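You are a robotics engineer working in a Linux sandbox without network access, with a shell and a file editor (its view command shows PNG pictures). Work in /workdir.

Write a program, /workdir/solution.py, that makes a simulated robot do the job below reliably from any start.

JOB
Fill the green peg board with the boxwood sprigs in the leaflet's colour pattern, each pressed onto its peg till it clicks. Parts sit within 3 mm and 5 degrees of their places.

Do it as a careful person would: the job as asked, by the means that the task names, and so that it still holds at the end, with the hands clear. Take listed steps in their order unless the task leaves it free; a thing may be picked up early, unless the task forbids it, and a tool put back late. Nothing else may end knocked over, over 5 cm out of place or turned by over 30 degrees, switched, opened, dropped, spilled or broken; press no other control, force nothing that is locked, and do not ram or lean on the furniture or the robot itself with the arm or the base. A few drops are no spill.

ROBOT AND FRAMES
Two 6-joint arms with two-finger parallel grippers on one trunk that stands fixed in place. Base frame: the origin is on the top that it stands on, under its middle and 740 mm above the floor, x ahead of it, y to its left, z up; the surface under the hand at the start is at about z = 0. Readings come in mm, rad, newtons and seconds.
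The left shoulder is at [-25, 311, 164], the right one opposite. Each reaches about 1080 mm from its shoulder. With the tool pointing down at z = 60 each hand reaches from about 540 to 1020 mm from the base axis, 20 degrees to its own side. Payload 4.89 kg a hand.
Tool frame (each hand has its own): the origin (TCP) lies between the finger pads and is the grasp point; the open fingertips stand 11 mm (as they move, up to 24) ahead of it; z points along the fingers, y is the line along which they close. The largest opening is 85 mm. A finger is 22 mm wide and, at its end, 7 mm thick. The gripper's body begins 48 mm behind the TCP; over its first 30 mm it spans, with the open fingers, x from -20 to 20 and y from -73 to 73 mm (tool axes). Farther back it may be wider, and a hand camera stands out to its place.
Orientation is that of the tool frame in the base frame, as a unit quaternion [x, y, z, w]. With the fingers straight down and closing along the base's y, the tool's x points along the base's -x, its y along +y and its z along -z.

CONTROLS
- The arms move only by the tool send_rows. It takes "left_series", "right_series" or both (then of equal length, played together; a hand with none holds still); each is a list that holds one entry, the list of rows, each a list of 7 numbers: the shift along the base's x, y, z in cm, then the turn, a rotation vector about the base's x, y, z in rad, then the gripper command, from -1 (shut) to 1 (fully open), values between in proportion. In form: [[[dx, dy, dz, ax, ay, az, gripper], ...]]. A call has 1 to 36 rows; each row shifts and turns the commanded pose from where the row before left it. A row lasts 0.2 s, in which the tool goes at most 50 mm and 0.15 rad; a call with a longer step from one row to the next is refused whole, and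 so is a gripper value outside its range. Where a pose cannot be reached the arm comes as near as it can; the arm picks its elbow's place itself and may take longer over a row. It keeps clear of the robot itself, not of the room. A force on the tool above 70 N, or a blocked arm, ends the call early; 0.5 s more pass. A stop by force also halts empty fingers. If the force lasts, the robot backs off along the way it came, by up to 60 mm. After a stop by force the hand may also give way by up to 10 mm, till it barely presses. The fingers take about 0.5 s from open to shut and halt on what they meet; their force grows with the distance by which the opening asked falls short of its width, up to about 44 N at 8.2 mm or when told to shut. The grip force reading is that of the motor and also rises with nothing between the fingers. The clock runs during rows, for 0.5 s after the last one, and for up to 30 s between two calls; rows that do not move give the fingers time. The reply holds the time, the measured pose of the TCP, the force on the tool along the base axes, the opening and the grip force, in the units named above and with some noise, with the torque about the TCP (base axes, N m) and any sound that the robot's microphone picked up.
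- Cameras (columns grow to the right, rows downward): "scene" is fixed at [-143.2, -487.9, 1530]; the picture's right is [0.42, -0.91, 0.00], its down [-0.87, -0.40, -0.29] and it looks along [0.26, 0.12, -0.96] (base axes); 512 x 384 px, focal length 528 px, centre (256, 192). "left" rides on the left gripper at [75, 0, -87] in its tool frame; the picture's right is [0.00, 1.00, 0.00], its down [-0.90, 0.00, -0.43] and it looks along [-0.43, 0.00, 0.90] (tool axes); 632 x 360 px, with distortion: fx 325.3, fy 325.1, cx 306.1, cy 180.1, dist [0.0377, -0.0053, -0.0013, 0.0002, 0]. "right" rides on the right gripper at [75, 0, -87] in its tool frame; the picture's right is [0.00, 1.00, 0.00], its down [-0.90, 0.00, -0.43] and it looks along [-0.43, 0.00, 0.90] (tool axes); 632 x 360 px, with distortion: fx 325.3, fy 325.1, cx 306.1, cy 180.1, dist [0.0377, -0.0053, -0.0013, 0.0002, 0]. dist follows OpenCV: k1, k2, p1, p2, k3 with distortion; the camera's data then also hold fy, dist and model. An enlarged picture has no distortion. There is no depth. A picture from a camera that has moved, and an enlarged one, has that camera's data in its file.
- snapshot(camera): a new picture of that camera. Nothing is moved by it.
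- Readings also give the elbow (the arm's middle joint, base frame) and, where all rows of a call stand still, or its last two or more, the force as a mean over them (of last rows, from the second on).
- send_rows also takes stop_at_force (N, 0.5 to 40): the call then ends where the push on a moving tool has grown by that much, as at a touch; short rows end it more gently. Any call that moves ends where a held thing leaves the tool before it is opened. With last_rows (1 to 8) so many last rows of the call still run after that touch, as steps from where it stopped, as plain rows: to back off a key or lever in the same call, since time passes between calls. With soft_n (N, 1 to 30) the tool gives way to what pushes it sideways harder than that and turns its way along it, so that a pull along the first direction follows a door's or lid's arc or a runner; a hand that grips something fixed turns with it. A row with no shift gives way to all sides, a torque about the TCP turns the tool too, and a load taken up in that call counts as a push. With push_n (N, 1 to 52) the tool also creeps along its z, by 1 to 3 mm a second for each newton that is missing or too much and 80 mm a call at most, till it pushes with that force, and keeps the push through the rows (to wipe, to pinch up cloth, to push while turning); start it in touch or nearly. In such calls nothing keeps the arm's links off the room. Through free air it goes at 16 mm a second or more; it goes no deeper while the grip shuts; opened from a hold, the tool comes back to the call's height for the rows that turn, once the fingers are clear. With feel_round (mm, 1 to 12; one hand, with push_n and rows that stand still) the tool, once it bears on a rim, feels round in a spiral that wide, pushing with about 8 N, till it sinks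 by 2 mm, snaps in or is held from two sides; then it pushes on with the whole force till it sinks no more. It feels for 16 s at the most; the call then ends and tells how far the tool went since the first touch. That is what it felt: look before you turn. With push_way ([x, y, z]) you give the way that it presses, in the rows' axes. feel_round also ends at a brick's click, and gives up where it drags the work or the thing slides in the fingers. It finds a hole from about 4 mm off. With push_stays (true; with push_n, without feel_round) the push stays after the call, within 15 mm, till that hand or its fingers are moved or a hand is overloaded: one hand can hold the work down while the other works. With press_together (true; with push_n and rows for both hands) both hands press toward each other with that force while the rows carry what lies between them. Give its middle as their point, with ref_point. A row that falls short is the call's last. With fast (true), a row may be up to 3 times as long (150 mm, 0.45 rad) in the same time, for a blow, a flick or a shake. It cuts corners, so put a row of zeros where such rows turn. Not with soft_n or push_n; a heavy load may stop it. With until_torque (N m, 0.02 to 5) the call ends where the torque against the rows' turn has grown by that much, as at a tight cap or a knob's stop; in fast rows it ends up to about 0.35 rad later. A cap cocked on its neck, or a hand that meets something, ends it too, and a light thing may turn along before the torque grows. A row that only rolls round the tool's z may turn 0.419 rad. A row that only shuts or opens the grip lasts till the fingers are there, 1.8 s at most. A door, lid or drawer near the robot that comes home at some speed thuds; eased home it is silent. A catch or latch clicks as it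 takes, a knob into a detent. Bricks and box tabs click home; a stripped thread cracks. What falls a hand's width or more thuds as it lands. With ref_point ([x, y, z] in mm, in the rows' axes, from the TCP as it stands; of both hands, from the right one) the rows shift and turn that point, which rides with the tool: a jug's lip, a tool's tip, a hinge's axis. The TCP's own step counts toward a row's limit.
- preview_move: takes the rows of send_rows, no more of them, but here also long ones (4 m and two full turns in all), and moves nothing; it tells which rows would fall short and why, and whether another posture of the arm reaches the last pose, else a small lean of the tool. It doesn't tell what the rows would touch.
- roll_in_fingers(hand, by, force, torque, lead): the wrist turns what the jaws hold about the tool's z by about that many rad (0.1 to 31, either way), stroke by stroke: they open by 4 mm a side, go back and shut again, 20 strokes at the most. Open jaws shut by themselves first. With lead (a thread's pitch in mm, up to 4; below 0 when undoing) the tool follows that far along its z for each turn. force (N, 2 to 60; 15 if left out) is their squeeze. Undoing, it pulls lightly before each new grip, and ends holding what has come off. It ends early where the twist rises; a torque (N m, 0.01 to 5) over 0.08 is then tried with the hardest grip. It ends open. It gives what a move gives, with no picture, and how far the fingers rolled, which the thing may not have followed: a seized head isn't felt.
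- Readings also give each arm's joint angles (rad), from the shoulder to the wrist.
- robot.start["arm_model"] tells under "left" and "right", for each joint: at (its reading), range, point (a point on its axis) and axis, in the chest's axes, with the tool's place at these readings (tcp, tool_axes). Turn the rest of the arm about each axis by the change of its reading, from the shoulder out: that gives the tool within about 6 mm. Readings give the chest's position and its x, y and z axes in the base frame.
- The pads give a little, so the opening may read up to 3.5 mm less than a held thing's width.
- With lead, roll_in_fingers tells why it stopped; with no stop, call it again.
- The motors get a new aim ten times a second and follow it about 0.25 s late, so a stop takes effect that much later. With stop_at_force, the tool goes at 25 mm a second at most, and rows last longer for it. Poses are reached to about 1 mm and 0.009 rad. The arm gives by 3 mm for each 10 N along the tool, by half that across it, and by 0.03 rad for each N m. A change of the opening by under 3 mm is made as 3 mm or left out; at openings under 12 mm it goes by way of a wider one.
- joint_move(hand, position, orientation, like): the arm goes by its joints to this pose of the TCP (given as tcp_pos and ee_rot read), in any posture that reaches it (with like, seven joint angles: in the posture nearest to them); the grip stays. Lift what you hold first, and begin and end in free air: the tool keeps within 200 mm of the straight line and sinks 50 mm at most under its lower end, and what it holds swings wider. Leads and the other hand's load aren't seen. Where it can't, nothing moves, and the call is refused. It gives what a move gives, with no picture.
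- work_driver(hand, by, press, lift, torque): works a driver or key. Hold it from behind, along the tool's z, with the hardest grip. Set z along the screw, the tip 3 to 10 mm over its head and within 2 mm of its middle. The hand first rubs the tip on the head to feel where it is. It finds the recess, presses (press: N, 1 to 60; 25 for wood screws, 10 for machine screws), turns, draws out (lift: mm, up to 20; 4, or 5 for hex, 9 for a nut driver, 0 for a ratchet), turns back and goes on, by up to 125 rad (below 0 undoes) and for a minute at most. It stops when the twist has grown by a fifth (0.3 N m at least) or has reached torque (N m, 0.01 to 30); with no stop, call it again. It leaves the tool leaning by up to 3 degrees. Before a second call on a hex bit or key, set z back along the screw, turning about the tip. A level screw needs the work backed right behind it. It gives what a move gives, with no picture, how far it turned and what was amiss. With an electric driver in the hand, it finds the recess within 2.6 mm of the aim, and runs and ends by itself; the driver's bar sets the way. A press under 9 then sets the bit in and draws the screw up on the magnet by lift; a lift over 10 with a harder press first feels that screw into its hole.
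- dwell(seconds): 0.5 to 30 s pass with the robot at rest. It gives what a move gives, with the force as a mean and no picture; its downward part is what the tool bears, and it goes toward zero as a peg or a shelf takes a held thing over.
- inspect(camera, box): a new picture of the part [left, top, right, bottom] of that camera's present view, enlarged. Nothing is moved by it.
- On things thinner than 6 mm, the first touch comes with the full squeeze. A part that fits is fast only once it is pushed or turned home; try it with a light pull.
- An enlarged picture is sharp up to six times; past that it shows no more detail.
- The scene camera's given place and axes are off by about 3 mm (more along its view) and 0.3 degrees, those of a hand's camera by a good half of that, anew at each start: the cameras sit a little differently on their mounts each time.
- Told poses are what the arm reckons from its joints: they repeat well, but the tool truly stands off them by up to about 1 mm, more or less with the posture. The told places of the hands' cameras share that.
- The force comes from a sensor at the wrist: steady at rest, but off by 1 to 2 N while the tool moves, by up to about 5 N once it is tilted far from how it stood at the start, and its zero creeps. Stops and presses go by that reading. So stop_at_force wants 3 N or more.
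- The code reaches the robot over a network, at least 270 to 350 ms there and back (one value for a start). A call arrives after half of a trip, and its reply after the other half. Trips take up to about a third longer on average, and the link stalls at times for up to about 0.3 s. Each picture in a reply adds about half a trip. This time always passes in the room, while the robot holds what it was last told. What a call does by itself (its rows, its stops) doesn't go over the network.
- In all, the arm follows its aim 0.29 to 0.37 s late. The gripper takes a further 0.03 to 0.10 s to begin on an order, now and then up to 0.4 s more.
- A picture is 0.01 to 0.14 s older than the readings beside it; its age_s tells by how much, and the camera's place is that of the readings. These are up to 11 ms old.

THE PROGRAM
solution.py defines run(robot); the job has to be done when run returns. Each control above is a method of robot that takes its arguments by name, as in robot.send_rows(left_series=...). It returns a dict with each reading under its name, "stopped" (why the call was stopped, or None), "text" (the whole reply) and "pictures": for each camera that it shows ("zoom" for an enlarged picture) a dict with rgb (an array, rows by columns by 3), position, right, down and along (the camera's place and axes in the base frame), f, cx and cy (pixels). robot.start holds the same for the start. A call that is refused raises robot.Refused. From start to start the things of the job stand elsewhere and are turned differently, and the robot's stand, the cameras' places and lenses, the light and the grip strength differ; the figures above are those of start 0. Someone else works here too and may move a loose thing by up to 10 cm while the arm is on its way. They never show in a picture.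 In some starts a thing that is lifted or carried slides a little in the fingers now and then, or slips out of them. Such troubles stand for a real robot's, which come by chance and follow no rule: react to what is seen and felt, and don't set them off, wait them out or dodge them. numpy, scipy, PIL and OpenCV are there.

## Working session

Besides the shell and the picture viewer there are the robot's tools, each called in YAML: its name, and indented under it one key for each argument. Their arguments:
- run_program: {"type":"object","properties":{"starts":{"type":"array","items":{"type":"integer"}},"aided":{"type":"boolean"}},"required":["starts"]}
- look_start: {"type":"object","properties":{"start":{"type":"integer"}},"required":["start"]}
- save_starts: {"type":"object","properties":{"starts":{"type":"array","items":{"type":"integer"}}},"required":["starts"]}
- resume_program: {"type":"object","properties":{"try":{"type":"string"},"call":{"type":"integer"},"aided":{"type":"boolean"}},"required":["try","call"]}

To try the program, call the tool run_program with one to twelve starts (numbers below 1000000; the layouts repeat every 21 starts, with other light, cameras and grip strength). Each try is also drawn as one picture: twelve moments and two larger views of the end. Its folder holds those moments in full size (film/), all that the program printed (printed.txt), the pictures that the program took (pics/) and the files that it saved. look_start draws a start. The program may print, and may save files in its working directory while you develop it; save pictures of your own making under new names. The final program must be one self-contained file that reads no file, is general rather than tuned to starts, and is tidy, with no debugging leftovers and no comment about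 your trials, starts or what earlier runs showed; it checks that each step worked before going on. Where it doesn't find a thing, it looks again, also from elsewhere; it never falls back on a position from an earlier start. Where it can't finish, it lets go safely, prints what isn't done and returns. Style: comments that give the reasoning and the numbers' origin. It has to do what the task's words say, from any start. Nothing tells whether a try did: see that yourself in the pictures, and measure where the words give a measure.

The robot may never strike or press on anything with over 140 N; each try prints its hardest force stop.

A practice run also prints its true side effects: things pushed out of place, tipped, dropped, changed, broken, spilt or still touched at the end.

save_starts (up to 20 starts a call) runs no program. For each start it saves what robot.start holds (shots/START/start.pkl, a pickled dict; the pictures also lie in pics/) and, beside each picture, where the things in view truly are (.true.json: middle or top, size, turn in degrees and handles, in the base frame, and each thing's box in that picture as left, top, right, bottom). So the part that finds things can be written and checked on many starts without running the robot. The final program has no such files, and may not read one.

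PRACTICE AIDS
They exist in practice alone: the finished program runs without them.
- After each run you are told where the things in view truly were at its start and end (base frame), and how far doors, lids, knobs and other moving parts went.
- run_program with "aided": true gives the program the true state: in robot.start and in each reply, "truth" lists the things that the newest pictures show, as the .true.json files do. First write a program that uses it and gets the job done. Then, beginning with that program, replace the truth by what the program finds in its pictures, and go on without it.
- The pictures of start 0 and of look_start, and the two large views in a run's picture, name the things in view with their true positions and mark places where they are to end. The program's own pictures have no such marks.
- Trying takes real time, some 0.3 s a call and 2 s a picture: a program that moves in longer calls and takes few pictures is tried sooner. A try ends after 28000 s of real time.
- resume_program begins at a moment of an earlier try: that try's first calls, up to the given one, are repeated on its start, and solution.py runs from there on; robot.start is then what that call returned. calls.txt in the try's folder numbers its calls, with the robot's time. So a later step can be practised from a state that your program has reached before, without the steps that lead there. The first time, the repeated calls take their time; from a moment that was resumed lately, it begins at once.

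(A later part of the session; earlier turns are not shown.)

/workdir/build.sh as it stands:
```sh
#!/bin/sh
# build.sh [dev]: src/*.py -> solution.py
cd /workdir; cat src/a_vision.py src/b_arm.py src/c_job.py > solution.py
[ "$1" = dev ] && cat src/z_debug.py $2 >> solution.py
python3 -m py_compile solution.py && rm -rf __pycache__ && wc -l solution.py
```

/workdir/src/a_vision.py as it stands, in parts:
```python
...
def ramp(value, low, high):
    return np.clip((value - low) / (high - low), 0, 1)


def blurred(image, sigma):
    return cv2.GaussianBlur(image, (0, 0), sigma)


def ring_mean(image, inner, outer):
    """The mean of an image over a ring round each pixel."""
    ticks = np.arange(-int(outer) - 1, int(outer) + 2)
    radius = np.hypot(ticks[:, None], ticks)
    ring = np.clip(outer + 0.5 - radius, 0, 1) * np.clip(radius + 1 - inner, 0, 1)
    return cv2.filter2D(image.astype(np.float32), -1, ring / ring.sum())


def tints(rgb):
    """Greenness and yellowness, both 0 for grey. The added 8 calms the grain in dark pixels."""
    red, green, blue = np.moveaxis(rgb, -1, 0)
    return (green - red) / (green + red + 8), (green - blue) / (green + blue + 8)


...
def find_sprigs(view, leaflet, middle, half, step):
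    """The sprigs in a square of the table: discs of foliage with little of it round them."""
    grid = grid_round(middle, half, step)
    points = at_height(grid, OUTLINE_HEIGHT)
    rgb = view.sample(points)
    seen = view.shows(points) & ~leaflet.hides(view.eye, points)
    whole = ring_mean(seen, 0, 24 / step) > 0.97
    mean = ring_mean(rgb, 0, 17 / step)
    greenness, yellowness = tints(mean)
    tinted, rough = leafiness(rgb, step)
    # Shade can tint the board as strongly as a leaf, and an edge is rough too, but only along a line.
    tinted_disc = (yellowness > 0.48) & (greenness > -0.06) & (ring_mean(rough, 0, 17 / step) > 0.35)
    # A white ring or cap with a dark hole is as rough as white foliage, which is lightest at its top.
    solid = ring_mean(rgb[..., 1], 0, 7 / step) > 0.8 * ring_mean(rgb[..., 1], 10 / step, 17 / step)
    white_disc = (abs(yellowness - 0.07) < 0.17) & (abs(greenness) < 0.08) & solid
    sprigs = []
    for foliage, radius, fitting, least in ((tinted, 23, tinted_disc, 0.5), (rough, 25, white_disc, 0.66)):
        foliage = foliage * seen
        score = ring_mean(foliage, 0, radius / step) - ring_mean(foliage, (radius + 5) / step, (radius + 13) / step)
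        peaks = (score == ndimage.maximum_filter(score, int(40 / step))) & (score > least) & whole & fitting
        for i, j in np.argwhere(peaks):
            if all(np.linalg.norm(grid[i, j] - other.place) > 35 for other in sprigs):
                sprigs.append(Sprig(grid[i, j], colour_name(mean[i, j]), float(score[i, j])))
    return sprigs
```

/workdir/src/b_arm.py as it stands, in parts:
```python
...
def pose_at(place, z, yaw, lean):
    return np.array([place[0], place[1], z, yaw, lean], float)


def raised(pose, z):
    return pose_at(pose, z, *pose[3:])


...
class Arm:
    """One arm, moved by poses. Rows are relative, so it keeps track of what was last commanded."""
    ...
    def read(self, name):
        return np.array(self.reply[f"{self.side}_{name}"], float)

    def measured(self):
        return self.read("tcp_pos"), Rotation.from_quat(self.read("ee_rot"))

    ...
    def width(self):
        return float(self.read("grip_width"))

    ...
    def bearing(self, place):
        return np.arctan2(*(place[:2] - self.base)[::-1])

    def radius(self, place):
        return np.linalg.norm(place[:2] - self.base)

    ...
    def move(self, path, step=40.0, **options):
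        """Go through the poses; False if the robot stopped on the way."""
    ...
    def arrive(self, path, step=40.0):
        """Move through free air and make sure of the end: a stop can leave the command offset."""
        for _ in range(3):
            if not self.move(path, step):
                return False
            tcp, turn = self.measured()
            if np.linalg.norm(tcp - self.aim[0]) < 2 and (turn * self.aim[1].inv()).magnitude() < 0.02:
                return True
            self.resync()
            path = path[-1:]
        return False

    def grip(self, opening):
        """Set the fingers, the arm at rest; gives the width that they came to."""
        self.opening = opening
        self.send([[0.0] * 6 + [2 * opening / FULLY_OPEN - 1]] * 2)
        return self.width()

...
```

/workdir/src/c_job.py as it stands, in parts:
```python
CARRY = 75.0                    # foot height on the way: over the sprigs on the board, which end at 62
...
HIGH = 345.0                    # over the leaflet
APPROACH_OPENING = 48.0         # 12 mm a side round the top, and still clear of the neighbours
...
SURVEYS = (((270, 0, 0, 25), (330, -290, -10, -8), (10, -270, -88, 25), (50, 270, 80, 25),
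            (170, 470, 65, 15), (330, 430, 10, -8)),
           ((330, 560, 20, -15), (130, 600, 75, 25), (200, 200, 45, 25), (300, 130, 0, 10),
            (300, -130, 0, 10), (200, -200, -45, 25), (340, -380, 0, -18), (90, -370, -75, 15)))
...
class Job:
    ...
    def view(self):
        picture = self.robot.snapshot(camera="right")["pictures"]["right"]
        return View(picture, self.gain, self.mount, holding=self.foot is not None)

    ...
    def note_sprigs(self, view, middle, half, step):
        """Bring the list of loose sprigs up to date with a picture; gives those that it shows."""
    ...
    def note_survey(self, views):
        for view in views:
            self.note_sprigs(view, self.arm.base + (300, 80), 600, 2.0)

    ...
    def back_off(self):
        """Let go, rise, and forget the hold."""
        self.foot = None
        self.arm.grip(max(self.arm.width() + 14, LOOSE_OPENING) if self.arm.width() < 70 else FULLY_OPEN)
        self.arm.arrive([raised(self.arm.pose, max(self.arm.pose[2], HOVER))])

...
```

```bash
cd /workdir && python3 - <<'E'
import re
def sub(f,a,b):
    s=open(f).read(); assert s.count(a)==1,(f,a,s.count(a)); open(f,'w').write(s.replace(a,b))
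V,A,J='src/a_vision.py','src/b_arm.py','src/c_job.py'
sub(V,'''    # A white ring or cap with a dark hole is as rough as white foliage, which is lightest at its top.
    solid = ring_mean(rgb[..., 1], 0, 7 / step) > 0.8 * ring_mean(rgb[..., 1], 10 / step, 17 / step)
    white_disc = (abs(yellowness - 0.07) < 0.17) & (abs(greenness) < 0.08) & solid
''','''    # A white ring with a dark hole is as rough as white foliage, but has no green leaves round its rim.
    specks = ring_mean(ramp(tints(blurred(rgb, 1 / step))[0] - greenness, 0.03, 0.12), 10 / step, 25 / step)
    white_disc = (abs(yellowness - 0.08) < 0.2) & (abs(greenness) < 0.1) & (specks > 0.02)
''')
sub(A,'''            if np.linalg.norm(tcp - self.aim[0]) < 2 and (turn * self.aim[1].inv()).magnitude() < 0.02:
                return True
''','''            shift, twist = tcp - self.aim[0], (turn * self.aim[1].inv()).as_rotvec()
            if np.linalg.norm(shift) < 2 and np.linalg.norm(twist) < 0.02:
                # Half of what is left goes into the next rows, so that no offset builds up.
                self.aim = self.aim[0] + shift / 2, Rotation.from_rotvec(twist / 2) * self.aim[1]
                return True
''')
sub(J,'''(170, 470, 65, 15), (330, 430, 10, -8)),
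           ((330, 560, 20, -15), (130, 600, 75, 25),''','''(170, 470, 65, 15), (210, 560, 60, 5), (330, 430, 10, -8)),
           ((330, 560, 20, -15), (170, 400, 100, -5),''')
sub(J,"self.note_sprigs(view, self.arm.base + (300, 80), 600, 2.0)","self.note_sprigs(view, self.arm.base + (300, 140), 630, 2.0)")
E
cat > tmp/x2.py <<'E'
def _things(r): return [t for t in (r['truth']['things'] if isinstance(r['truth'],dict) else r['truth']) if t['name']=='boxwood sprig']
def _work(self):
    arm=self.arm
    left = Arm(self.robot, "left")
    left.arrive([raised(left.pose, HIGH), pose_at(left.base + (340, 30), HIGH, 0, 0)]); arm.arrive([raised(self.arm.pose, HIGH)])
    S=[np.array(t['centre'][:2]) for t in _things(self.robot.start)]
    S=[p for p in S if arm.radius(p)>260 and p[0]<520 and p[1]<-560][:7]
    for p in S:
        arm.opening=APPROACH_OPENING; y=arm.bearing(p)
        g=pose_at(p,0,y,0); arm.arrive([raised(g,CARRY),raised(g,22)])
        q=min(_things(arm.reply),key=lambda t:np.linalg.norm(t['centre'][:2]-p))['centre']; g=pose_at(q,0,y,0)
        arm.arrive([raised(g,22)]); arm.move([g],step=8); w=arm.grip(0)
        def rel():
            tcp,turn=arm.measured(); t=min(_things(arm.reply),key=lambda t:np.linalg.norm(t['centre']-tcp)); return turn.inv().apply(t['centre']-tcp).round(1),t['tilt'],t['centre']
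        print('CARRY',w,*rel())
        far=pose_at((330,-330),CARRY,0.3,0)
        for path in ([raised(g,CARRY),far],[raised(far,60)],[far,raised(g,CARRY)]):
            ok=arm.move(path,30); print('CARRY  ',ok,arm.width(),*rel(),arm.sounds)
            if arm.width()<10: break
        if arm.width()<10:
            arm.opening=85; arm.arrive([raised(arm.pose,200)]); self.view(); print('CARRY LOST',[(t['centre'],t['tilt']) for t in _things(arm.reply) if t['tilt']>3 or t['centre'][2]>25])
        else:
            arm.move([raised(g,1)],step=10); self.back_off()
Job.work=_work
E
./build.sh dev tmp/x2.py
```

```text
1085 solution.py
```

run_program:
  starts: [21,22,23,24,25,26,27,28,29,30,31,32]
  aided: true

```text
start 21: the program ran to its end; ended at 134 s after 53 calls; force stops 0; side effects: none; picture: runs/020_start21/film.png
truly, at the start (base frame, mm): boxwood sprig middle [515.0, -553.0, 23.0], turned -155.0 degrees; boxwood sprig middle [438.0, -662.0, 23.0], turned 134.0 degrees; boxwood sprig middle [421.0, -29.0, 23.0], turned -145.0 degrees; boxwood sprig middle [344.0, -530.0, 23.0], turned 23.0 degrees; boxwood sprig middle [324.0, -613.0, 23.0], turned -97.0 degrees; boxwood sprig middle [314.0, 53.0, 23.0], turned -164.0 degrees; boxwood sprig middle [431.0, -546.0, 23.0], turned -56.0 degrees; boxwood sprig middle [228.0, -661.0, 23.0], turned 84.0 degrees; boxwood sprig middle [352.0, -722.0, 23.0], turned -30.0 degrees; boxwood sprig middle [551.0, -633.0, 23.0], turned 165.0 degrees; boxwood sprig middle [98.0, -727.0, 23.0], turned 40.0 degrees; boxwood sprig middle [191.0, -30.0, 23.0], turned 21.0 degrees; boxwood sprig middle [633.0, -656.0, 23.0], turned -64.0 degrees; boxwood sprig middle [552.0, 12.0, 23.0],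 turned 63.0 degrees; boxwood sprig middle [422.0, -137.0, 23.0], turned -48.0 degrees; boxwood sprig middle [81.0, 131.0, 23.0], turned 63.0 degrees
truly, at the end (base frame, mm): boxwood sprig middle [421.0, -29.0, 23.0], turned -145.0 degrees; boxwood sprig middle [314.0, 53.0, 23.0], turned -164.0 degrees; boxwood sprig middle [228.0, -661.0, 23.0], turned 86.0 degrees; boxwood sprig middle [352.0, -723.0, 23.0], turned -31.0 degrees; boxwood sprig middle [-21.0, -930.0, 47.0], turned -11.0 degrees; boxwood sprig middle [191.0, -30.0, 23.0], turned 21.0 degrees; boxwood sprig middle [552.0, 12.0, 23.0], turned 63.0 degrees; boxwood sprig middle [422.0, -137.0, 23.0], turned -48.0 degrees; boxwood sprig middle [81.0, 131.0, 23.0], turned 63.0 degrees; fabric paint jar middle [89.0, -890.0, 24.0], turned -120.0 degrees; fabric paint jar middle [114.0, -960.0, 24.0], turned -95.0 degrees; jar rack middle [-6.0, -975.0, 12.0], turned 0.0 degrees; coupling ring middle [399.0, 385.0, 9.0], turned 90.0 degrees; coupling ring middle [324.0, 385.0, 9.0], turned 90.0 degrees; coupling ring middle [399.0, 313.0, 9.0], turned 90.0 degrees; tip cover middle [249.0, 460.0, 12.0], turned 90.0 degrees

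start 22: the program ran to its end; ended at 182 s after 72 calls; force stops 0; side effects: none; picture: runs/020_start22/film.png
truly, at the start (base frame, mm): boxwood sprig middle [500.0, -746.0, 23.0], turned 116.0 degrees; boxwood sprig middle [64.0, -672.0, 23.0], turned -49.0 degrees; boxwood sprig middle [352.0, -623.0, 23.0], turned 27.0 degrees; boxwood sprig middle [157.0, -693.0, 23.0], turned -106.0 degrees; boxwood sprig middle [331.0, -228.0, 23.0], turned -78.0 degrees; boxwood sprig middle [651.0, -736.0, 23.0], turned 18.0 degrees; boxwood sprig middle [432.0, -618.0, 23.0], turned 92.0 degrees; boxwood sprig middle [342.0, -790.0, 23.0], turned -64.0 degrees; boxwood sprig middle [495.0, -840.0, 23.0], turned -90.0 degrees; boxwood sprig middle [401.0, -709.0, 23.0], turned 131.0 degrees; boxwood sprig middle [255.0, -803.0, 23.0], turned -171.0 degrees; boxwood sprig middle [508.0, -615.0, 23.0], turned -178.0 degrees; boxwood sprig middle [229.0, -628.0, 23.0], turned 88.0 degrees; boxwood sprig middle [342.0, -40.0, 23.0], turned -95.0 degrees; boxwood sprig middle [445.0, -228.0, 23.0], turned -3.0 degrees; boxwood sprig middle [483.0, -85.0, 23.0], turned 105.0 degrees
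truly, at the end (base frame, mm): boxwood sprig middle [500.0, -746.0, 23.0], turned 115.0 degrees; boxwood sprig middle [64.0, -672.0, 23.0], turned -49.0 degrees; boxwood sprig middle [352.0, -623.0, 23.0], turned 29.0 degrees; boxwood sprig middle [157.0, -692.0, 23.0], turned -106.0 degrees; boxwood sprig middle [331.0, -228.0, 23.0], turned -78.0 degrees; boxwood sprig middle [651.0, -736.0, 23.0], turned 18.0 degrees; boxwood sprig middle [433.0, -618.0, 23.0], turned 92.0 degrees; boxwood sprig middle [343.0, -789.0, 23.0], turned -63.0 degrees; boxwood sprig middle [495.0, -839.0, 23.0], turned -89.0 degrees; boxwood sprig middle [401.0, -709.0, 23.0], turned 132.0 degrees; boxwood sprig middle [255.0, -803.0, 23.0], turned -171.0 degrees; boxwood sprig middle [508.0, -615.0, 23.0], turned -178.0 degrees; boxwood sprig middle [229.0, -628.0, 23.0], turned 88.0 degrees; boxwood sprig middle [342.0, -40.0, 23.0], turned -95.0 degrees; boxwood sprig middle [445.0, -228.0, 23.0], turned -3.0 degrees; boxwood sprig middle [483.0, -85.0, 23.0], turned 105.0 degrees

start 23: the program ran to its end; ended at 183 s after 72 calls; force stops 0; side effects: none; picture: runs/020_start23/film.png
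truly, at the start (base frame, mm): boxwood sprig middle [447.0, -633.0, 23.0], turned -68.0 degrees; boxwood sprig middle [662.0, -758.0, 23.0], turned 71.0 degrees; boxwood sprig middle [468.0, 56.0, 23.0], turned -57.0 degrees; boxwood sprig middle [344.0, -630.0, 23.0], turned 23.0 degrees; boxwood sprig middle [264.0, -710.0, 23.0], turned -118.0 degrees; boxwood sprig middle [374.0, -3.0, 23.0], turned 172.0 degrees; boxwood sprig middle [600.0, -602.0, 23.0], turned 107.0 degrees; boxwood sprig middle [169.0, -749.0, 23.0], turned 84.0 degrees; boxwood sprig middle [279.0, -795.0, 23.0], turned 146.0 degrees; boxwood sprig middle [432.0, -715.0, 23.0], turned 76.0 degrees; boxwood sprig middle [344.0, -710.0, 23.0], turned 144.0 degrees; boxwood sprig middle [134.0, -523.0, 23.0], turned -16.0 degrees; boxwood sprig middle [390.0, -262.0, 23.0], turned 11.0 degrees; boxwood sprig middle [439.0, -790.0, 23.0], turned 88.0 degrees; boxwood sprig middle [236.0, -630.0, 23.0], turned 157.0 degrees; boxwood sprig middle [278.0, -234.0, 23.0], turned -89.0 degrees
truly, at the end (base frame, mm): boxwood sprig middle [448.0, -634.0, 23.0], turned -67.0 degrees; boxwood sprig middle [662.0, -758.0, 23.0], turned 71.0 degrees; boxwood sprig middle [468.0, 56.0, 23.0], turned -57.0 degrees; boxwood sprig middle [344.0, -630.0, 23.0], turned 24.0 degrees; boxwood sprig middle [264.0, -710.0, 23.0], turned -119.0 degrees; boxwood sprig middle [374.0, -3.0, 23.0], turned 172.0 degrees; boxwood sprig middle [600.0, -602.0, 23.0], turned 107.0 degrees; boxwood sprig middle [169.0, -749.0, 23.0], turned 83.0 degrees; boxwood sprig middle [279.0, -795.0, 23.0], turned 147.0 degrees; boxwood sprig middle [431.0, -715.0, 23.0], turned 73.0 degrees; boxwood sprig middle [344.0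, -711.0, 23.0], turned 142.0 degrees; boxwood sprig middle [134.0, -523.0, 23.0], turned -16.0 degrees; boxwood sprig middle [390.0, -262.0, 23.0], turned 11.0 degrees; boxwood sprig middle [439.0, -790.0, 23.0], turned 88.0 degrees; boxwood sprig middle [236.0, -630.0, 23.0], turned 157.0 degrees; boxwood sprig middle [349.0, -104.0, 23.0], turned -169.0 degrees

start 24: the program ran to its end; ended at 188 s after 73 calls; force stops 0; side effects: bx sprig2 on the floor; picture: runs/020_start24/film.png
truly, at the start (base frame, mm): boxwood sprig middle [601.0, -653.0, 23.0], turned -84.0 degrees; boxwood sprig middle [45.0, -735.0, 23.0], turned -58.0 degrees; boxwood sprig middle [159.0, 37.0, 23.0], turned 123.0 degrees; boxwood sprig middle [344.0, -630.0, 23.0], turned 23.0 degrees; boxwood sprig middle [173.0, -652.0, 23.0], turned 8.0 degrees; boxwood sprig middle [521.0, -58.0, 23.0], turned -160.0 degrees; boxwood sprig middle [451.0, -627.0, 23.0], turned -56.0 degrees; boxwood sprig middle [424.0, -710.0, 23.0], turned -52.0 degrees; boxwood sprig middle [258.0, -803.0, 23.0], turned -47.0 degrees; boxwood sprig middle [514.0, -714.0, 23.0], turned 60.0 degrees; boxwood sprig middle [344.0, -710.0, 23.0], turned 144.0 degrees; boxwood sprig middle [359.0, -798.0, 23.0], turned 167.0 degrees; boxwood sprig middle [141.0, -203.0, 23.0], turned -77.0 degrees; boxwood sprig middle [571.0, -801.0, 23.0], turned 116.0 degrees; boxwood sprig middle [249.0, -652.0, 23.0], turned -72.0 degrees; boxwood sprig middle [233.0, -176.0, 23.0], turned 70.0 degrees
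truly, at the end (base frame, mm): boxwood sprig middle [601.0, -653.0, 23.0], turned -84.0 degrees; boxwood sprig middle [-139.0, -996.0, -717.0], turned -115.0 degrees; boxwood sprig middle [159.0, 37.0, 23.0], turned 123.0 degrees; boxwood sprig middle [344.0, -630.0, 23.0], turned 24.0 degrees; boxwood sprig middle [173.0, -652.0, 23.0], turned 8.0 degrees; boxwood sprig middle [521.0, -58.0, 23.0], turned -160.0 degrees; boxwood sprig middle [451.0, -627.0, 23.0], turned -57.0 degrees; boxwood sprig middle [424.0, -710.0, 23.0], turned -52.0 degrees; boxwood sprig middle [258.0, -803.0, 23.0], turned -48.0 degrees; boxwood sprig middle [514.0, -714.0, 23.0], turned 60.0 degrees; boxwood sprig middle [344.0, -710.0, 23.0], turned 143.0 degrees; boxwood sprig middle [359.0, -798.0, 23.0], turned 167.0 degrees; boxwood sprig middle [141.0, -203.0, 23.0], turned -77.0 degrees; boxwood sprig middle [571.0, -801.0, 23.0], turned 116.0 degrees; boxwood sprig middle [249.0, -652.0, 23.0], turned -72.0 degrees; boxwood sprig middle [233.0, -176.0, 23.0], turned 70.0 degrees

start 25: the program ran to its end; ended at 186 s after 72 calls; force stops 0; side effects: none; picture: runs/020_start25/film.png
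truly, at the start (base frame, mm): boxwood sprig middle [521.0, -627.0, 23.0], turned 64.0 degrees; boxwood sprig middle [487.0, -807.0, 23.0], turned 157.0 degrees; boxwood sprig middle [343.0, 17.0, 23.0], turned -134.0 degrees; boxwood sprig middle [619.0, -748.0, 23.0], turned -136.0 degrees; boxwood sprig middle [302.0, -655.0, 23.0], turned 105.0 degrees; boxwood sprig middle [249.0, -226.0, 23.0], turned -24.0 degrees; boxwood sprig middle [435.0, -626.0, 23.0], turned -60.0 degrees; boxwood sprig middle [424.0, -710.0, 23.0], turned -52.0 degrees; boxwood sprig middle [352.0, -824.0, 23.0], turned -26.0 degrees; boxwood sprig middle [509.0, -722.0, 23.0], turned 59.0 degrees; boxwood sprig middle [38.0, -678.0, 23.0], turned 146.0 degrees; boxwood sprig middle [254.0, -769.0, 23.0], turned -126.0 degrees; boxwood sprig middle [432.0, -209.0, 23.0], turned -66.0 degrees; boxwood sprig middle [577.0, -842.0, 23.0], turned 43.0 degrees; boxwood sprig middle [502.0, -99.0, 23.0], turned -46.0 degrees; boxwood sprig middle [203.0, -143.0, 23.0], turned 159.0 degrees
truly, at the end (base frame, mm): boxwood sprig middle [521.0, -627.0, 23.0], turned 64.0 degrees; boxwood sprig middle [487.0, -807.0, 23.0], turned 163.0 degrees; boxwood sprig middle [343.0, 17.0, 23.0], turned -134.0 degrees; boxwood sprig middle [619.0, -748.0, 23.0], turned -136.0 degrees; boxwood sprig middle [302.0, -656.0, 23.0], turned 101.0 degrees; boxwood sprig middle [249.0, -226.0, 23.0], turned -24.0 degrees; boxwood sprig middle [435.0, -626.0, 23.0], turned -61.0 degrees; boxwood sprig middle [351.0, -732.0, 23.0], turned -58.0 degrees; boxwood sprig middle [352.0, -824.0, 23.0], turned -25.0 degrees; boxwood sprig middle [509.0, -722.0, 23.0], turned 59.0 degrees; boxwood sprig middle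 [38.0, -678.0, 23.0], turned 146.0 degrees; boxwood sprig middle [253.0, -769.0, 23.0], turned -130.0 degrees; boxwood sprig middle [432.0, -209.0, 23.0], turned -66.0 degrees; boxwood sprig middle [577.0, -842.0, 23.0], turned 43.0 degrees; boxwood sprig middle [502.0, -99.0, 23.0], turned -46.0 degrees; boxwood sprig middle [203.0, -143.0, 23.0], turned 159.0 degrees

start 26: the program ran to its end; ended at 180 s after 73 calls; force stops 0; side effects: none; picture: runs/020_start26/film.png
truly, at the start (base frame, mm): boxwood sprig middle [467.0, -572.0, 23.0], turned -174.0 degrees; boxwood sprig middle [434.0, -663.0, 23.0], turned -167.0 degrees; boxwood sprig middle [80.0, -306.0, 23.0], turned -87.0 degrees; boxwood sprig middle [350.0, -580.0, 23.0], turned 0.0 degrees; boxwood sprig middle [246.0, -688.0, 23.0], turned -23.0 degrees; boxwood sprig middle [383.0, -181.0, 23.0], turned -70.0 degrees; boxwood sprig middle [333.0, -671.0, 23.0], turned 74.0 degrees; boxwood sprig middle [290.0, -789.0, 23.0], turned 11.0 degrees; boxwood sprig middle [553.0, -627.0, 23.0], turned 134.0 degrees; boxwood sprig middle [566.0, -780.0, 23.0], turned -2.0 degrees; boxwood sprig middle [143.0, -669.0, 23.0], turned -155.0 degrees; boxwood sprig middle [93.0, -781.0, 23.0], turned 101.0 degrees; boxwood sprig middle [284.0, -51.0, 23.0], turned -26.0 degrees; boxwood sprig middle [387.0, -809.0, 23.0], turned -4.0 degrees; boxwood sprig middle [221.0, -596.0, 23.0], turned -178.0 degrees; boxwood sprig middle [186.0, -29.0, 23.0], turned -70.0 degrees
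truly, at the end (base frame, mm): boxwood sprig middle [434.0, -663.0, 23.0], turned -168.0 degrees; boxwood sprig middle [80.0, -306.0, 23.0], turned -87.0 degrees; boxwood sprig middle [350.0, -580.0, 23.0], turned 4.0 degrees; boxwood sprig middle [246.0, -688.0, 23.0], turned -22.0 degrees; boxwood sprig middle [383.0, -181.0, 23.0], turned -70.0 degrees; boxwood sprig middle [333.0, -670.0, 23.0], turned 72.0 degrees; boxwood sprig middle [290.0, -790.0, 23.0], turned 12.0 degrees; boxwood sprig middle [566.0, -780.0, 23.0], turned -2.0 degrees; boxwood sprig middle [38.0, -858.0, 23.0], turned 157.0 degrees; boxwood sprig middle [93.0, -781.0, 23.0], turned 101.0 degrees; boxwood sprig middle [284.0, -51.0, 23.0], turned -26.0 degrees; boxwood sprig middle [387.0, -809.0, 23.0], turned -4.0 degrees; boxwood sprig middle [221.0, -596.0, 23.0], turned -178.0 degrees; boxwood sprig middle [186.0, -29.0, 23.0], turned -70.0 degrees; boxwood sprig middle [190.0, -134.0, 23.0], turned 115.0 degrees; boxwood sprig middle [292.0, 38.0, 23.0], turned 23.0 degrees

start 27: the program ran to its end; ended at 182 s after 73 calls; force stops 0; side effects: bx sprig9 on the floor; picture: runs/020_start27/film.png
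truly, at the start (base frame, mm): boxwood sprig middle [470.0, -628.0, 23.0], turned 43.0 degrees; boxwood sprig middle [430.0, -788.0, 23.0], turned 161.0 degrees; boxwood sprig middle [452.0, -239.0, 23.0], turned -124.0 degrees; boxwood sprig middle [344.0, -630.0, 23.0], turned 23.0 degrees; boxwood sprig middle [257.0, -710.0, 23.0], turned -110.0 degrees; boxwood sprig middle [363.0, -262.0, 23.0], turned 118.0 degrees; boxwood sprig middle [592.0, -720.0, 23.0], turned -31.0 degrees; boxwood sprig middle [481.0, -708.0, 23.0], turned -79.0 degrees; boxwood sprig middle [48.0, -758.0, 23.0], turned 117.0 degrees; boxwood sprig middle [614.0, -803.0, 23.0], turned 91.0 degrees; boxwood sprig middle [377.0, -714.0, 23.0], turned 173.0 degrees; boxwood sprig middle [255.0, -821.0, 23.0], turned -43.0 degrees; boxwood sprig middle [634.0, -636.0, 23.0], turned -87.0 degrees; boxwood sprig middle [237.0, -619.0, 23.0], turned 155.0 degrees; boxwood sprig middle [356.0, -95.0, 23.0], turned 16.0 degrees; boxwood sprig middle [281.0, -30.0, 23.0], turned -173.0 degrees
truly, at the end (base frame, mm): boxwood sprig middle [470.0, -628.0, 23.0], turned 44.0 degrees; boxwood sprig middle [430.0, -789.0, 23.0], turned 163.0 degrees; boxwood sprig middle [452.0, -239.0, 23.0], turned -124.0 degrees; boxwood sprig middle [344.0, -631.0, 23.0], turned 24.0 degrees; boxwood sprig middle [258.0, -710.0, 23.0], turned -110.0 degrees; boxwood sprig middle [363.0, -262.0, 23.0], turned 118.0 degrees; boxwood sprig middle [592.0, -720.0, 23.0], turned -31.0 degrees; boxwood sprig middle [481.0, -708.0, 23.0], turned -78.0 degrees; boxwood sprig middle [614.0, -803.0, 23.0], turned 91.0 degrees; boxwood sprig middle [377.0, -714.0, 23.0], turned 173.0 degrees; boxwood sprig middle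 [255.0, -821.0, 23.0], turned -43.0 degrees; boxwood sprig middle [634.0, -636.0, 23.0], turned -87.0 degrees; boxwood sprig middle [237.0, -619.0, 23.0], turned 155.0 degrees; boxwood sprig middle [356.0, -95.0, 23.0], turned 16.0 degrees; boxwood sprig middle [281.0, -30.0, 23.0], turned -173.0 degrees; boxwood sprig middle [330.0, -180.0, 23.0], turned -19.0 degrees

start 28: the program ran to its end; ended at 53 s after 22 calls; force stops 0; side effects: none; picture: runs/020_start28/film.png
truly, at the start (base frame, mm): boxwood sprig middle [504.0, -430.0, 23.0], turned -177.0 degrees; boxwood sprig middle [425.0, -591.0, 23.0], turned 162.0 degrees; boxwood sprig middle [122.0, 202.0, 23.0], turned -126.0 degrees; boxwood sprig middle [344.0, -430.0, 23.0], turned 23.0 degrees; boxwood sprig middle [434.0, -424.0, 23.0], turned -4.0 degrees; boxwood sprig middle [310.0, -15.0, 23.0], turned -152.0 degrees; boxwood sprig middle [456.0, -510.0, 23.0], turned -167.0 degrees; boxwood sprig middle [638.0, -440.0, 23.0], turned -5.0 degrees; boxwood sprig middle [344.0, -593.0, 23.0], turned -30.0 degrees; boxwood sprig middle [658.0, -548.0, 23.0], turned -35.0 degrees; boxwood sprig middle [244.0, -550.0, 23.0], turned 132.0 degrees; boxwood sprig middle [164.0, -546.0, 23.0], turned 171.0 degrees; boxwood sprig middle [590.0, 127.0, 23.0], turned 138.0 degrees; boxwood sprig middle [561.0, -563.0, 23.0], turned 129.0 degrees; boxwood sprig middle [153.0, 20.0, 23.0], turned 20.0 degrees; boxwood sprig middle [421.0, 57.0, 23.0], turned 12.0 degrees
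truly, at the end (base frame, mm): boxwood sprig middle [504.0, -430.0, 23.0], turned -177.0 degrees; boxwood sprig middle [425.0, -592.0, 23.0], turned 157.0 degrees; boxwood sprig middle [122.0, 202.0, 23.0], turned -126.0 degrees; boxwood sprig middle [344.0, -430.0, 23.0], turned 23.0 degrees; boxwood sprig middle [434.0, -424.0, 23.0], turned -4.0 degrees; boxwood sprig middle [310.0, -15.0, 23.0], turned -152.0 degrees; boxwood sprig middle [456.0, -510.0, 23.0], turned -167.0 degrees; boxwood sprig middle [638.0, -440.0, 23.0], turned -5.0 degrees; boxwood sprig middle [345.0, -594.0, 23.0], turned -31.0 degrees; boxwood sprig middle [244.0, -550.0, 23.0], turned 132.0 degrees; boxwood sprig middle [590.0, 127.0, 23.0], turned 138.0 degrees; boxwood sprig middle [153.0, 20.0, 23.0], turned 20.0 degrees; boxwood sprig middle [421.0, 57.0, 23.0], turned 12.0 degrees; boxwood sprig middle [405.0, -57.0, 23.0], turned 171.0 degrees; peg board middle [324.0, -245.0, 14.0], turned -90.0 degrees; coupling ring middle [399.0, 485.0, 9.0], turned 90.0 degrees

start 29: the program ran to its end; ended at 179 s after 72 calls; force stops 0; side effects: none; picture: runs/020_start29/film.png
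truly, at the start (base frame, mm): boxwood sprig middle [562.0, -588.0, 23.0], turned 137.0 degrees; boxwood sprig middle [435.0, -779.0, 23.0], turned -63.0 degrees; boxwood sprig middle [380.0, -63.0, 23.0], turned 23.0 degrees; boxwood sprig middle [339.0, -629.0, 23.0], turned 24.0 degrees; boxwood sprig middle [172.0, -687.0, 23.0], turned -90.0 degrees; boxwood sprig middle [352.0, -220.0, 23.0], turned -152.0 degrees; boxwood sprig middle [426.0, -635.0, 23.0], turned -41.0 degrees; boxwood sprig middle [176.0, -609.0, 23.0], turned -1.0 degrees; boxwood sprig middle [267.0, -761.0, 23.0], turned -9.0 degrees; boxwood sprig middle [561.0, -685.0, 23.0], turned 54.0 degrees; boxwood sprig middle [346.0, -720.0, 23.0], turned 152.0 degrees; boxwood sprig middle [259.0, -842.0, 23.0], turned 124.0 degrees; boxwood sprig middle [229.0, -255.0, 23.0], turned -27.0 degrees; boxwood sprig middle [544.0, -835.0, 23.0], turned -3.0 degrees; boxwood sprig middle [61.0, -754.0, 23.0], turned -166.0 degrees; boxwood sprig middle [452.0, -237.0, 23.0], turned -79.0 degrees
truly, at the end (base frame, mm): boxwood sprig middle [436.0, -780.0, 23.0], turned -63.0 degrees; boxwood sprig middle [380.0, -63.0, 23.0], turned 23.0 degrees; boxwood sprig middle [339.0, -630.0, 23.0], turned 26.0 degrees; boxwood sprig middle [172.0, -686.0, 23.0], turned -93.0 degrees; boxwood sprig middle [352.0, -220.0, 23.0], turned -152.0 degrees; boxwood sprig middle [176.0, -609.0, 23.0], turned -1.0 degrees; boxwood sprig middle [267.0, -761.0, 23.0], turned -9.0 degrees; boxwood sprig middle [561.0, -685.0, 23.0], turned 54.0 degrees; boxwood sprig middle [346.0, -720.0, 23.0], turned 152.0 degrees; boxwood sprig middle [259.0, -842.0, 23.0], turned 122.0 degrees; boxwood sprig middle [544.0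, -835.0, 23.0], turned -3.0 degrees; boxwood sprig middle [61.0, -754.0, 23.0], turned -166.0 degrees; boxwood sprig middle [452.0, -237.0, 23.0], turned -79.0 degrees; boxwood sprig middle [273.0, -116.0, 23.0], turned -53.0 degrees; fabric paint jar middle [89.0, -990.0, 24.0], turned -120.0 degrees; fabric paint jar middle [114.0, -1060.0, 24.0], turned -95.0 degrees

start 30: the program ran to its end; ended at 180 s after 73 calls; force stops 0; side effects: bx sprig15 on the floor; picture: runs/020_start30/film.png
truly, at the start (base frame, mm): boxwood sprig middle [410.0, -633.0, 23.0], turned -150.0 degrees; boxwood sprig middle [667.0, -682.0, 23.0], turned 104.0 degrees; boxwood sprig middle [279.0, -97.0, 23.0], turned 152.0 degrees; boxwood sprig middle [259.0, -658.0, 23.0], turned -179.0 degrees; boxwood sprig middle [402.0, -817.0, 23.0], turned -163.0 degrees; boxwood sprig middle [385.0, 7.0, 23.0], turned -43.0 degrees; boxwood sprig middle [595.0, -693.0, 23.0], turned 175.0 degrees; boxwood sprig middle [164.0, -719.0, 23.0], turned -3.0 degrees; boxwood sprig middle [414.0, -718.0, 23.0], turned 156.0 degrees; boxwood sprig middle [308.0, -820.0, 23.0], turned 133.0 degrees; boxwood sprig middle [75.0, -174.0, 23.0], turned 41.0 degrees; boxwood sprig middle [539.0, -816.0, 23.0], turned -159.0 degrees; boxwood sprig middle [58.0, -738.0, 23.0], turned 55.0 degrees; boxwood sprig middle [192.0, -266.0, 23.0], turned 30.0 degrees; boxwood sprig middle [297.0, -214.0, 23.0], turned 31.0 degrees; boxwood sprig middle [489.0, -21.0, 23.0], turned 149.0 degrees
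truly, at the end (base frame, mm): boxwood sprig middle [279.0, -97.0, 23.0], turned 152.0 degrees; boxwood sprig middle [258.0, -658.0, 23.0], turned -180.0 degrees; boxwood sprig middle [385.0, 7.0, 23.0], turned -43.0 degrees; boxwood sprig middle [164.0, -719.0, 23.0], turned 2.0 degrees; boxwood sprig middle [308.0, -821.0, 23.0], turned 132.0 degrees; boxwood sprig middle [75.0, -174.0, 23.0], turned 41.0 degrees; boxwood sprig middle [-112.0, -990.0, -717.0], turned -13.0 degrees; boxwood sprig middle [192.0, -266.0, 23.0], turned 30.0 degrees; boxwood sprig middle [297.0, -214.0, 23.0], turned 31.0 degrees; boxwood sprig middle [489.0, -21.0, 23.0], turned 149.0 degrees; jar rack middle [-6.0, -1075.0, 12.0], turned 0.0 degrees; bottle holder middle [344.0, 515.0, 20.0], turned -90.0 degrees; fabric paint jar middle [84.0, -1130.0, 24.0], turned -70.0 degrees; peg board middle [324.0, -445.0, 14.0], turned -90.0 degrees; coupling ring middle [399.0, 285.0, 9.0], turned 90.0 degrees; coupling ring middle [324.0, 285.0, 9.0], turned 90.0 degrees

start 31: the program ran to its end; ended at 180 s after 72 calls; force stops 0; side effects: none; picture: runs/020_start31/film.png
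truly, at the start (base frame, mm): boxwood sprig middle [665.0, -674.0, 23.0], turned -101.0 degrees; boxwood sprig middle [454.0, -779.0, 23.0], turned -172.0 degrees; boxwood sprig middle [199.0, -722.0, 23.0], turned 11.0 degrees; boxwood sprig middle [251.0, 78.0, 23.0], turned -124.0 degrees; boxwood sprig middle [453.0, -694.0, 23.0], turned 143.0 degrees; boxwood sprig middle [360.0, -688.0, 23.0], turned -6.0 degrees; boxwood sprig middle [305.0, -799.0, 23.0], turned 163.0 degrees; boxwood sprig middle [574.0, -703.0, 23.0], turned -77.0 degrees; boxwood sprig middle [158.0, -640.0, 23.0], turned 1.0 degrees; boxwood sprig middle [340.0, -609.0, 23.0], turned 85.0 degrees; boxwood sprig middle [331.0, 44.0, 23.0], turned -89.0 degrees; boxwood sprig middle [526.0, -814.0, 23.0], turned 0.0 degrees; boxwood sprig middle [237.0, -638.0, 23.0], turned 97.0 degrees; boxwood sprig middle [460.0, -264.0, 23.0], turned 41.0 degrees; boxwood sprig middle [187.0, -53.0, 23.0], turned -73.0 degrees; fabric paint jar middle [114.0, -1060.0, 24.0], turned -95.0 degrees
truly, at the end (base frame, mm): boxwood sprig middle [665.0, -674.0, 23.0], turned -101.0 degrees; boxwood sprig middle [454.0, -778.0, 23.0], turned -172.0 degrees; boxwood sprig middle [390.0, -111.0, 23.0], turned 78.0 degrees; boxwood sprig middle [50.0, -630.0, 23.0], turned -36.0 degrees; boxwood sprig middle [199.0, -721.0, 23.0], turned 10.0 degrees; boxwood sprig middle [453.0, -694.0, 23.0], turned 145.0 degrees; boxwood sprig middle [360.0, -688.0, 23.0], turned -6.0 degrees; boxwood sprig middle [305.0, -799.0, 23.0], turned 158.0 degrees; boxwood sprig middle [574.0, -703.0, 23.0], turned -77.0 degrees; boxwood sprig middle [158.0, -640.0, 23.0], turned 1.0 degrees; boxwood sprig middle [340.0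, -609.0, 23.0], turned 84.0 degrees; boxwood sprig middle [331.0, 44.0, 23.0], turned -89.0 degrees; boxwood sprig middle [526.0, -814.0, 23.0], turned 0.0 degrees; boxwood sprig middle [238.0, -638.0, 23.0], turned 96.0 degrees; boxwood sprig middle [354.0, -240.0, 23.0], turned -11.0 degrees; boxwood sprig middle [460.0, -264.0, 23.0], turned 41.0 degrees

start 32: the program ran to its end; ended at 178 s after 72 calls; force stops 1, the hardest at 70 N; side effects: none; picture: runs/020_start32/film.png
truly, at the start (base frame, mm): boxwood sprig middle [634.0, -639.0, 23.0], turned -107.0 degrees; boxwood sprig middle [428.0, -827.0, 23.0], turned 135.0 degrees; boxwood sprig middle [263.0, -157.0, 23.0], turned 2.0 degrees; boxwood sprig middle [344.0, -641.0, 23.0], turned 22.0 degrees; boxwood sprig middle [260.0, -704.0, 23.0], turned -108.0 degrees; boxwood sprig middle [242.0, -244.0, 23.0], turned 5.0 degrees; boxwood sprig middle [442.0, -627.0, 23.0], turned -63.0 degrees; boxwood sprig middle [387.0, -741.0, 23.0], turned -72.0 degrees; boxwood sprig middle [599.0, -782.0, 23.0], turned -161.0 degrees; boxwood sprig middle [525.0, -665.0, 23.0], turned 78.0 degrees; boxwood sprig middle [95.0, -756.0, 23.0], turned 101.0 degrees; boxwood sprig middle [101.0, -670.0, 23.0], turned 100.0 degrees; boxwood sprig middle [438.0, -61.0, 23.0], turned 73.0 degrees; boxwood sprig middle [244.0, -781.0, 23.0], turned 94.0 degrees; boxwood sprig middle [92.0, -557.0, 23.0], turned 133.0 degrees; boxwood sprig middle [433.0, -238.0, 23.0], turned 17.0 degrees
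truly, at the end (base frame, mm): boxwood sprig middle [634.0, -639.0, 23.0], turned -107.0 degrees; boxwood sprig middle [428.0, -826.0, 23.0], turned 132.0 degrees; boxwood sprig middle [263.0, -157.0, 23.0], turned 2.0 degrees; boxwood sprig middle [345.0, -641.0, 23.0], turned 22.0 degrees; boxwood sprig middle [260.0, -704.0, 23.0], turned -108.0 degrees; boxwood sprig middle [242.0, -244.0, 23.0], turned 5.0 degrees; boxwood sprig middle [443.0, -627.0, 23.0], turned -65.0 degrees; boxwood sprig middle [388.0, -741.0, 23.0], turned -73.0 degrees; boxwood sprig middle [599.0, -782.0, 23.0], turned -161.0 degrees; boxwood sprig middle [525.0, -665.0, 23.0], turned 78.0 degrees; boxwood sprig middle [101.0, -670.0, 23.0], turned 100.0 degrees; boxwood sprig middle [438.0, -61.0, 23.0], turned 73.0 degrees; boxwood sprig middle [244.0, -781.0, 23.0], turned 94.0 degrees; boxwood sprig middle [92.0, -557.0, 23.0], turned 133.0 degrees; boxwood sprig middle [433.0, -238.0, 23.0], turned 17.0 degrees; boxwood sprig middle [581.0, -40.0, 23.0], turned -158.0 degrees
```

```bash
cd /workdir && cat > tmp/carry.py <<'E'
import sys,re,numpy as np
for d in sys.argv[1:]:
    out=[];ref=None
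    for l in open(d+'/printed.txt'):
        if l.startswith('CARRY LOST'): out.append(l.strip()[6:200])
        elif l.startswith('CARRY  '):
            v=np.array([float(x) for x in re.findall(r'-?\d+\.?\d*',l)]); 
            if np.linalg.norm(v[1:4]-ref)>1.6 or v[4]>3 or 'False' in l: out.append(f'{k}:'+l.strip()[7:]); ref=v[1:4]
        elif l.startswith('CARRY '): ref=np.array([float(x) for x in re.findall(r'-?\d+\.?\d*',l)])[1:4]; k=globals().get('k',0)+1
    k=0; print(d[-7:],*out,sep='\n    ')
E
python3 tmp/carry.py runs/020_*; grep -B14 -A3 "CARRY LOST" runs/020_start24/printed.txt | cut -c1-200
```

```text
start21
start22
start23
start24
start25
start26
start27
start28
start29
start30
start31
    3: True 16.3 [ 0.  -0.1 37.6] 0 [453.0, -694.0, 94.0]
start32
```

```bash
cd /workdir && head -30 runs/020_start24/printed.txt | cut -c1-200; grep -A1 STOP runs/020_start32/printed.txt | cut -c1-250; grep CARRY runs/020_start31/printed.txt | head -14
```

```text
#1 t=4.9 n=20 [205.9, -928.6, 294.1] F [-0.1, 0.1, 0.0] T [0.0, 0.01, -0.01] w 85.0  
  TRUE [258.0, -803.0, 23.0] tilt 0 yaw -47.0
#2 t=6.7 n=4 [206.0, -928.5, 401.8] F [-0.2, 0.3, -0.4] T [-0.03, -0.03, -0.02] w 85.0  
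  TRUE [258.0, -803.0, 23.0] tilt 0 yaw -47.0
#3 t=11.2 n=17 [44.7, -734.8, 78.0] F [0.0, -0.1, 0.1] T [0.01, 0.01, 0.01] w 48.0  
  TRUE [45.0, -735.0, 23.0] tilt 0 yaw -58.0
#4 t=12.6 n=2 [44.7, -734.8, 77.9] F [-0.3, -0.1, 0.1] T [0.01, -0.03, 0.01] w 48.0  
  TRUE [45.0, -735.0, 23.0] tilt 0 yaw -58.0
#5 t=14.4 n=4 [45.0, -735.0, 56.8] F [-0.1, 0.5, 0.2] T [-0.06, -0.01, 0.01] w 48.0  
  TRUE [45.0, -735.0, 23.0] tilt 0 yaw -58.0
#6 t=16.7 n=2 [45.0, -735.0, 57.0] F [-0.3, 0.1, -0.1] T [0.0, -0.05, 0.02] w 16.8  
  TRUE [45.0, -735.0, 23.0] tilt 0 yaw -58.0
CARRY 16.8 [-0.  0. 34.] 0 [45.0, -735.0, 23.0]
#7 t=19.9 n=24 [146.8, -591.2, 131.1] F [-0.2, -0.1, -0.4] T [0.02, -0.04, 0.01] w 16.8  
  TRUE [147.0, -591.0, 97.0] tilt 0 yaw -19.0
CARRY   True 16.8 [ 0.   0.2 34.1] 0 [147.0, -591.0, 97.0] 
#8 t=21.1 n=2 [146.7, -591.5, 131.3] F [-0.3, -0.2, -0.4] T [0.04, -0.05, 0.0] w 16.8  
  TRUE [147.0, -592.0, 97.0] tilt 0 yaw -19.0
CARRY   True 16.8 [-0.6 -0.1 34.3] 0 [147.0, -592.0, 97.0] 
#9 t=26.6 n=22 [-139.0, -995.6, 146.0] F [0.1, 0.4, -0.3] T [-0.04, 0.04, 0.01] w 16.8  
  TRUE [-139.0, -996.0, 112.0] tilt 0 yaw -129.0
CARRY   True 16.8 [-0.2  0.4 34. ] 0 [-139.0, -996.0, 112.0] 
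#10 t=29.4 n=9 [-138.8, -996.0, 72.5] F [-0.1, 0.5, -0.6] T [-0.05, -0.02, 0.0] w 16.8  
  TRUE [-139.0, -996.0, 39.0] tilt 0 yaw -129.0
#11 t=31.1 n=2 [-138.7, -996.0, 72.6] F [0.0, 0.2, -0.4] T [-0.02, 0.0, 0.01] w 37.4 thud, thud 
  TRUE [258.0, -803.0, 23.0] tilt 0 yaw -47.0
#12 t=32.9 n=4 [-138.8, -995.9, 157.7] F [0.0, 0.0, -0.4] T [0.02, 0.01, -0.03] w 37.4  
  TRUE [258.0, -803.0, 23.0] tilt 0 yaw -47.0
#13 t=36.2 n=11 [45.4, -734.7, 140.8] F [-0.2, -0.2, -0.3] T [0.01, -0.02, 0.02] w 37.4  
  TRUE [173.0, -652.0, 23.0] tilt 0 yaw 8.0
#61 t=149.9 n=2 [-10.4, -948.1, 74.5] F [-0.2, 0.2, 2.3] T [0.03, -0.1, -0.01] w 25.9  STOP stopped in row 1 (right hand): the force on the tool passed its limit at 70 N (the readings are from after the stop); the commanded pose is now the measured o
  TRUE [-8.0, -945.0, 44.0] tilt 8 yaw 51.0
CARRY 17.3 [ 0.2 -0.1 33.6] 0 [454.0, -779.0, 23.0]
CARRY   True 17.3 [ 0.3  0.3 33.7] 0 [329.0, -330.0, 98.0] 
CARRY   True 17.3 [ 0.3  0.4 33.5] 0 [329.0, -330.0, 83.0] 
CARRY   True 17.3 [-0.1 -0.1 34.3] 0 [454.0, -779.0, 98.0] 
CARRY 16.8 [ 0.   0.6 34. ] 0 [199.0, -722.0, 23.0]
CARRY   True 16.8 [ 0.2  0.  34.1] 0 [330.0, -330.0, 98.0] 
CARRY   True 16.8 [ 0.5  0.1 33.8] 0 [330.0, -330.0, 83.0] 
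CARRY   True 16.8 [-0.2  0.6 33.8] 0 [199.0, -722.0, 98.0] 
CARRY 16.8 [-0.3  0.2 33.9] 0 [453.0, -694.0, 23.0]
CARRY   True 16.8 [ 0.1  0.4 34.3] 1 [329.0, -330.0, 97.0] 
CARRY   True 16.8 [-0.4  0.4 33.7] 1 [330.0, -330.0, 83.0] 
CARRY   True 16.3 [ 0.  -0.1 37.6] 0 [453.0, -694.0, 94.0] 
CARRY 16.3 [-0.6  0.2 33.4] 0 [361.0, -688.0, 23.0]
CARRY   True 16.3 [ 0.1  0.4 33.3] 0 [330.0, -329.0, 98.0] 
```

View /workdir/runs/020_start24/film.png

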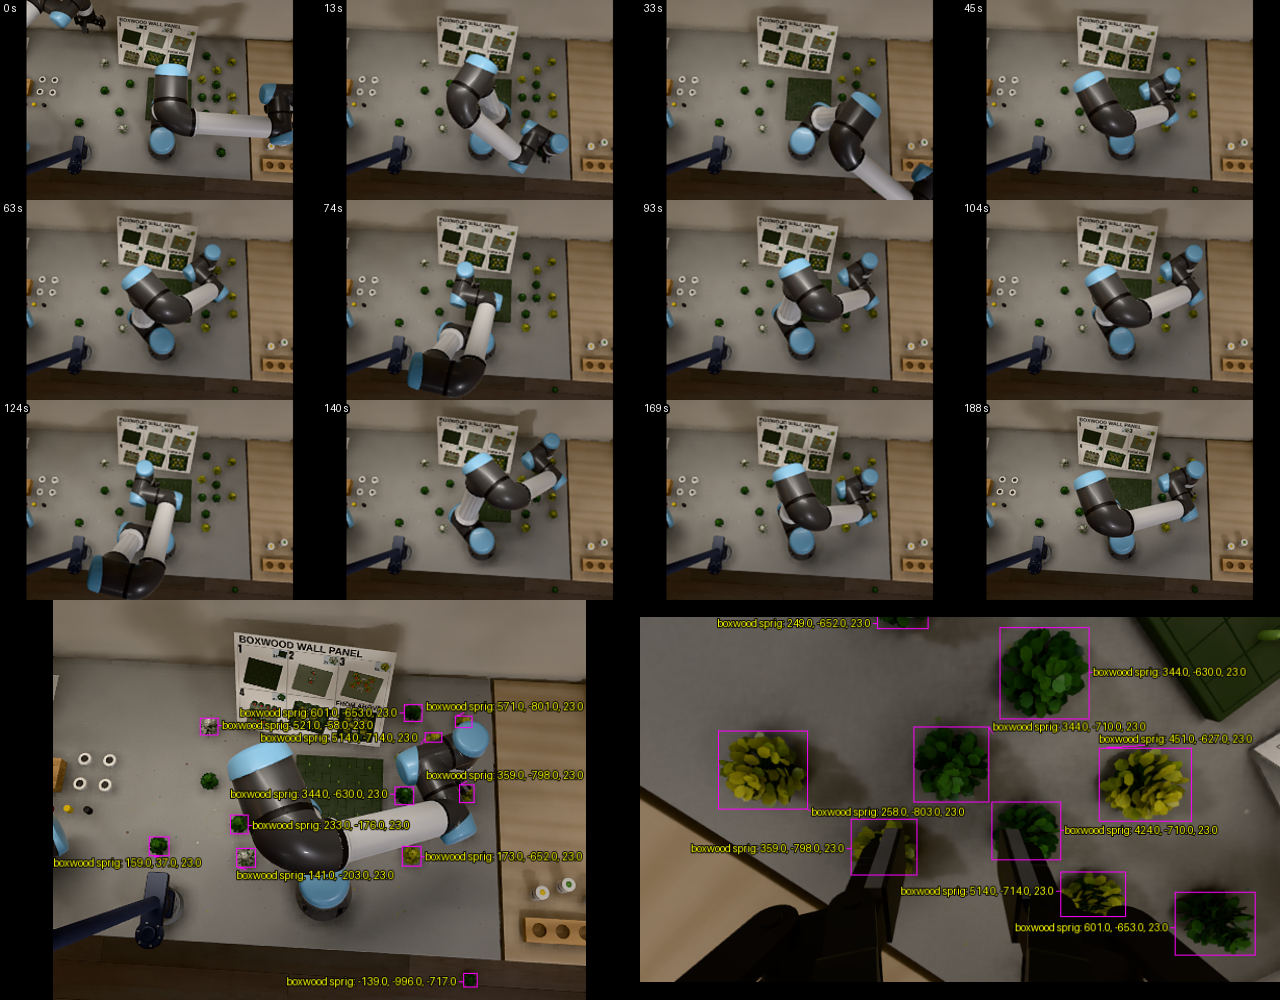

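```bash
cd /workdir; sed -n 6,10p runs/020_start24/calls.txt | cut -c1-500; ls runs/020_start24
```

```text
6 16.7 s send_rows
7 19.9 s send_rows
8 21.1 s send_rows
9 26.6 s send_rows
10 29.4 s send_rows
calls.txt
film
film.png
pics
printed.txt
solution.py
```

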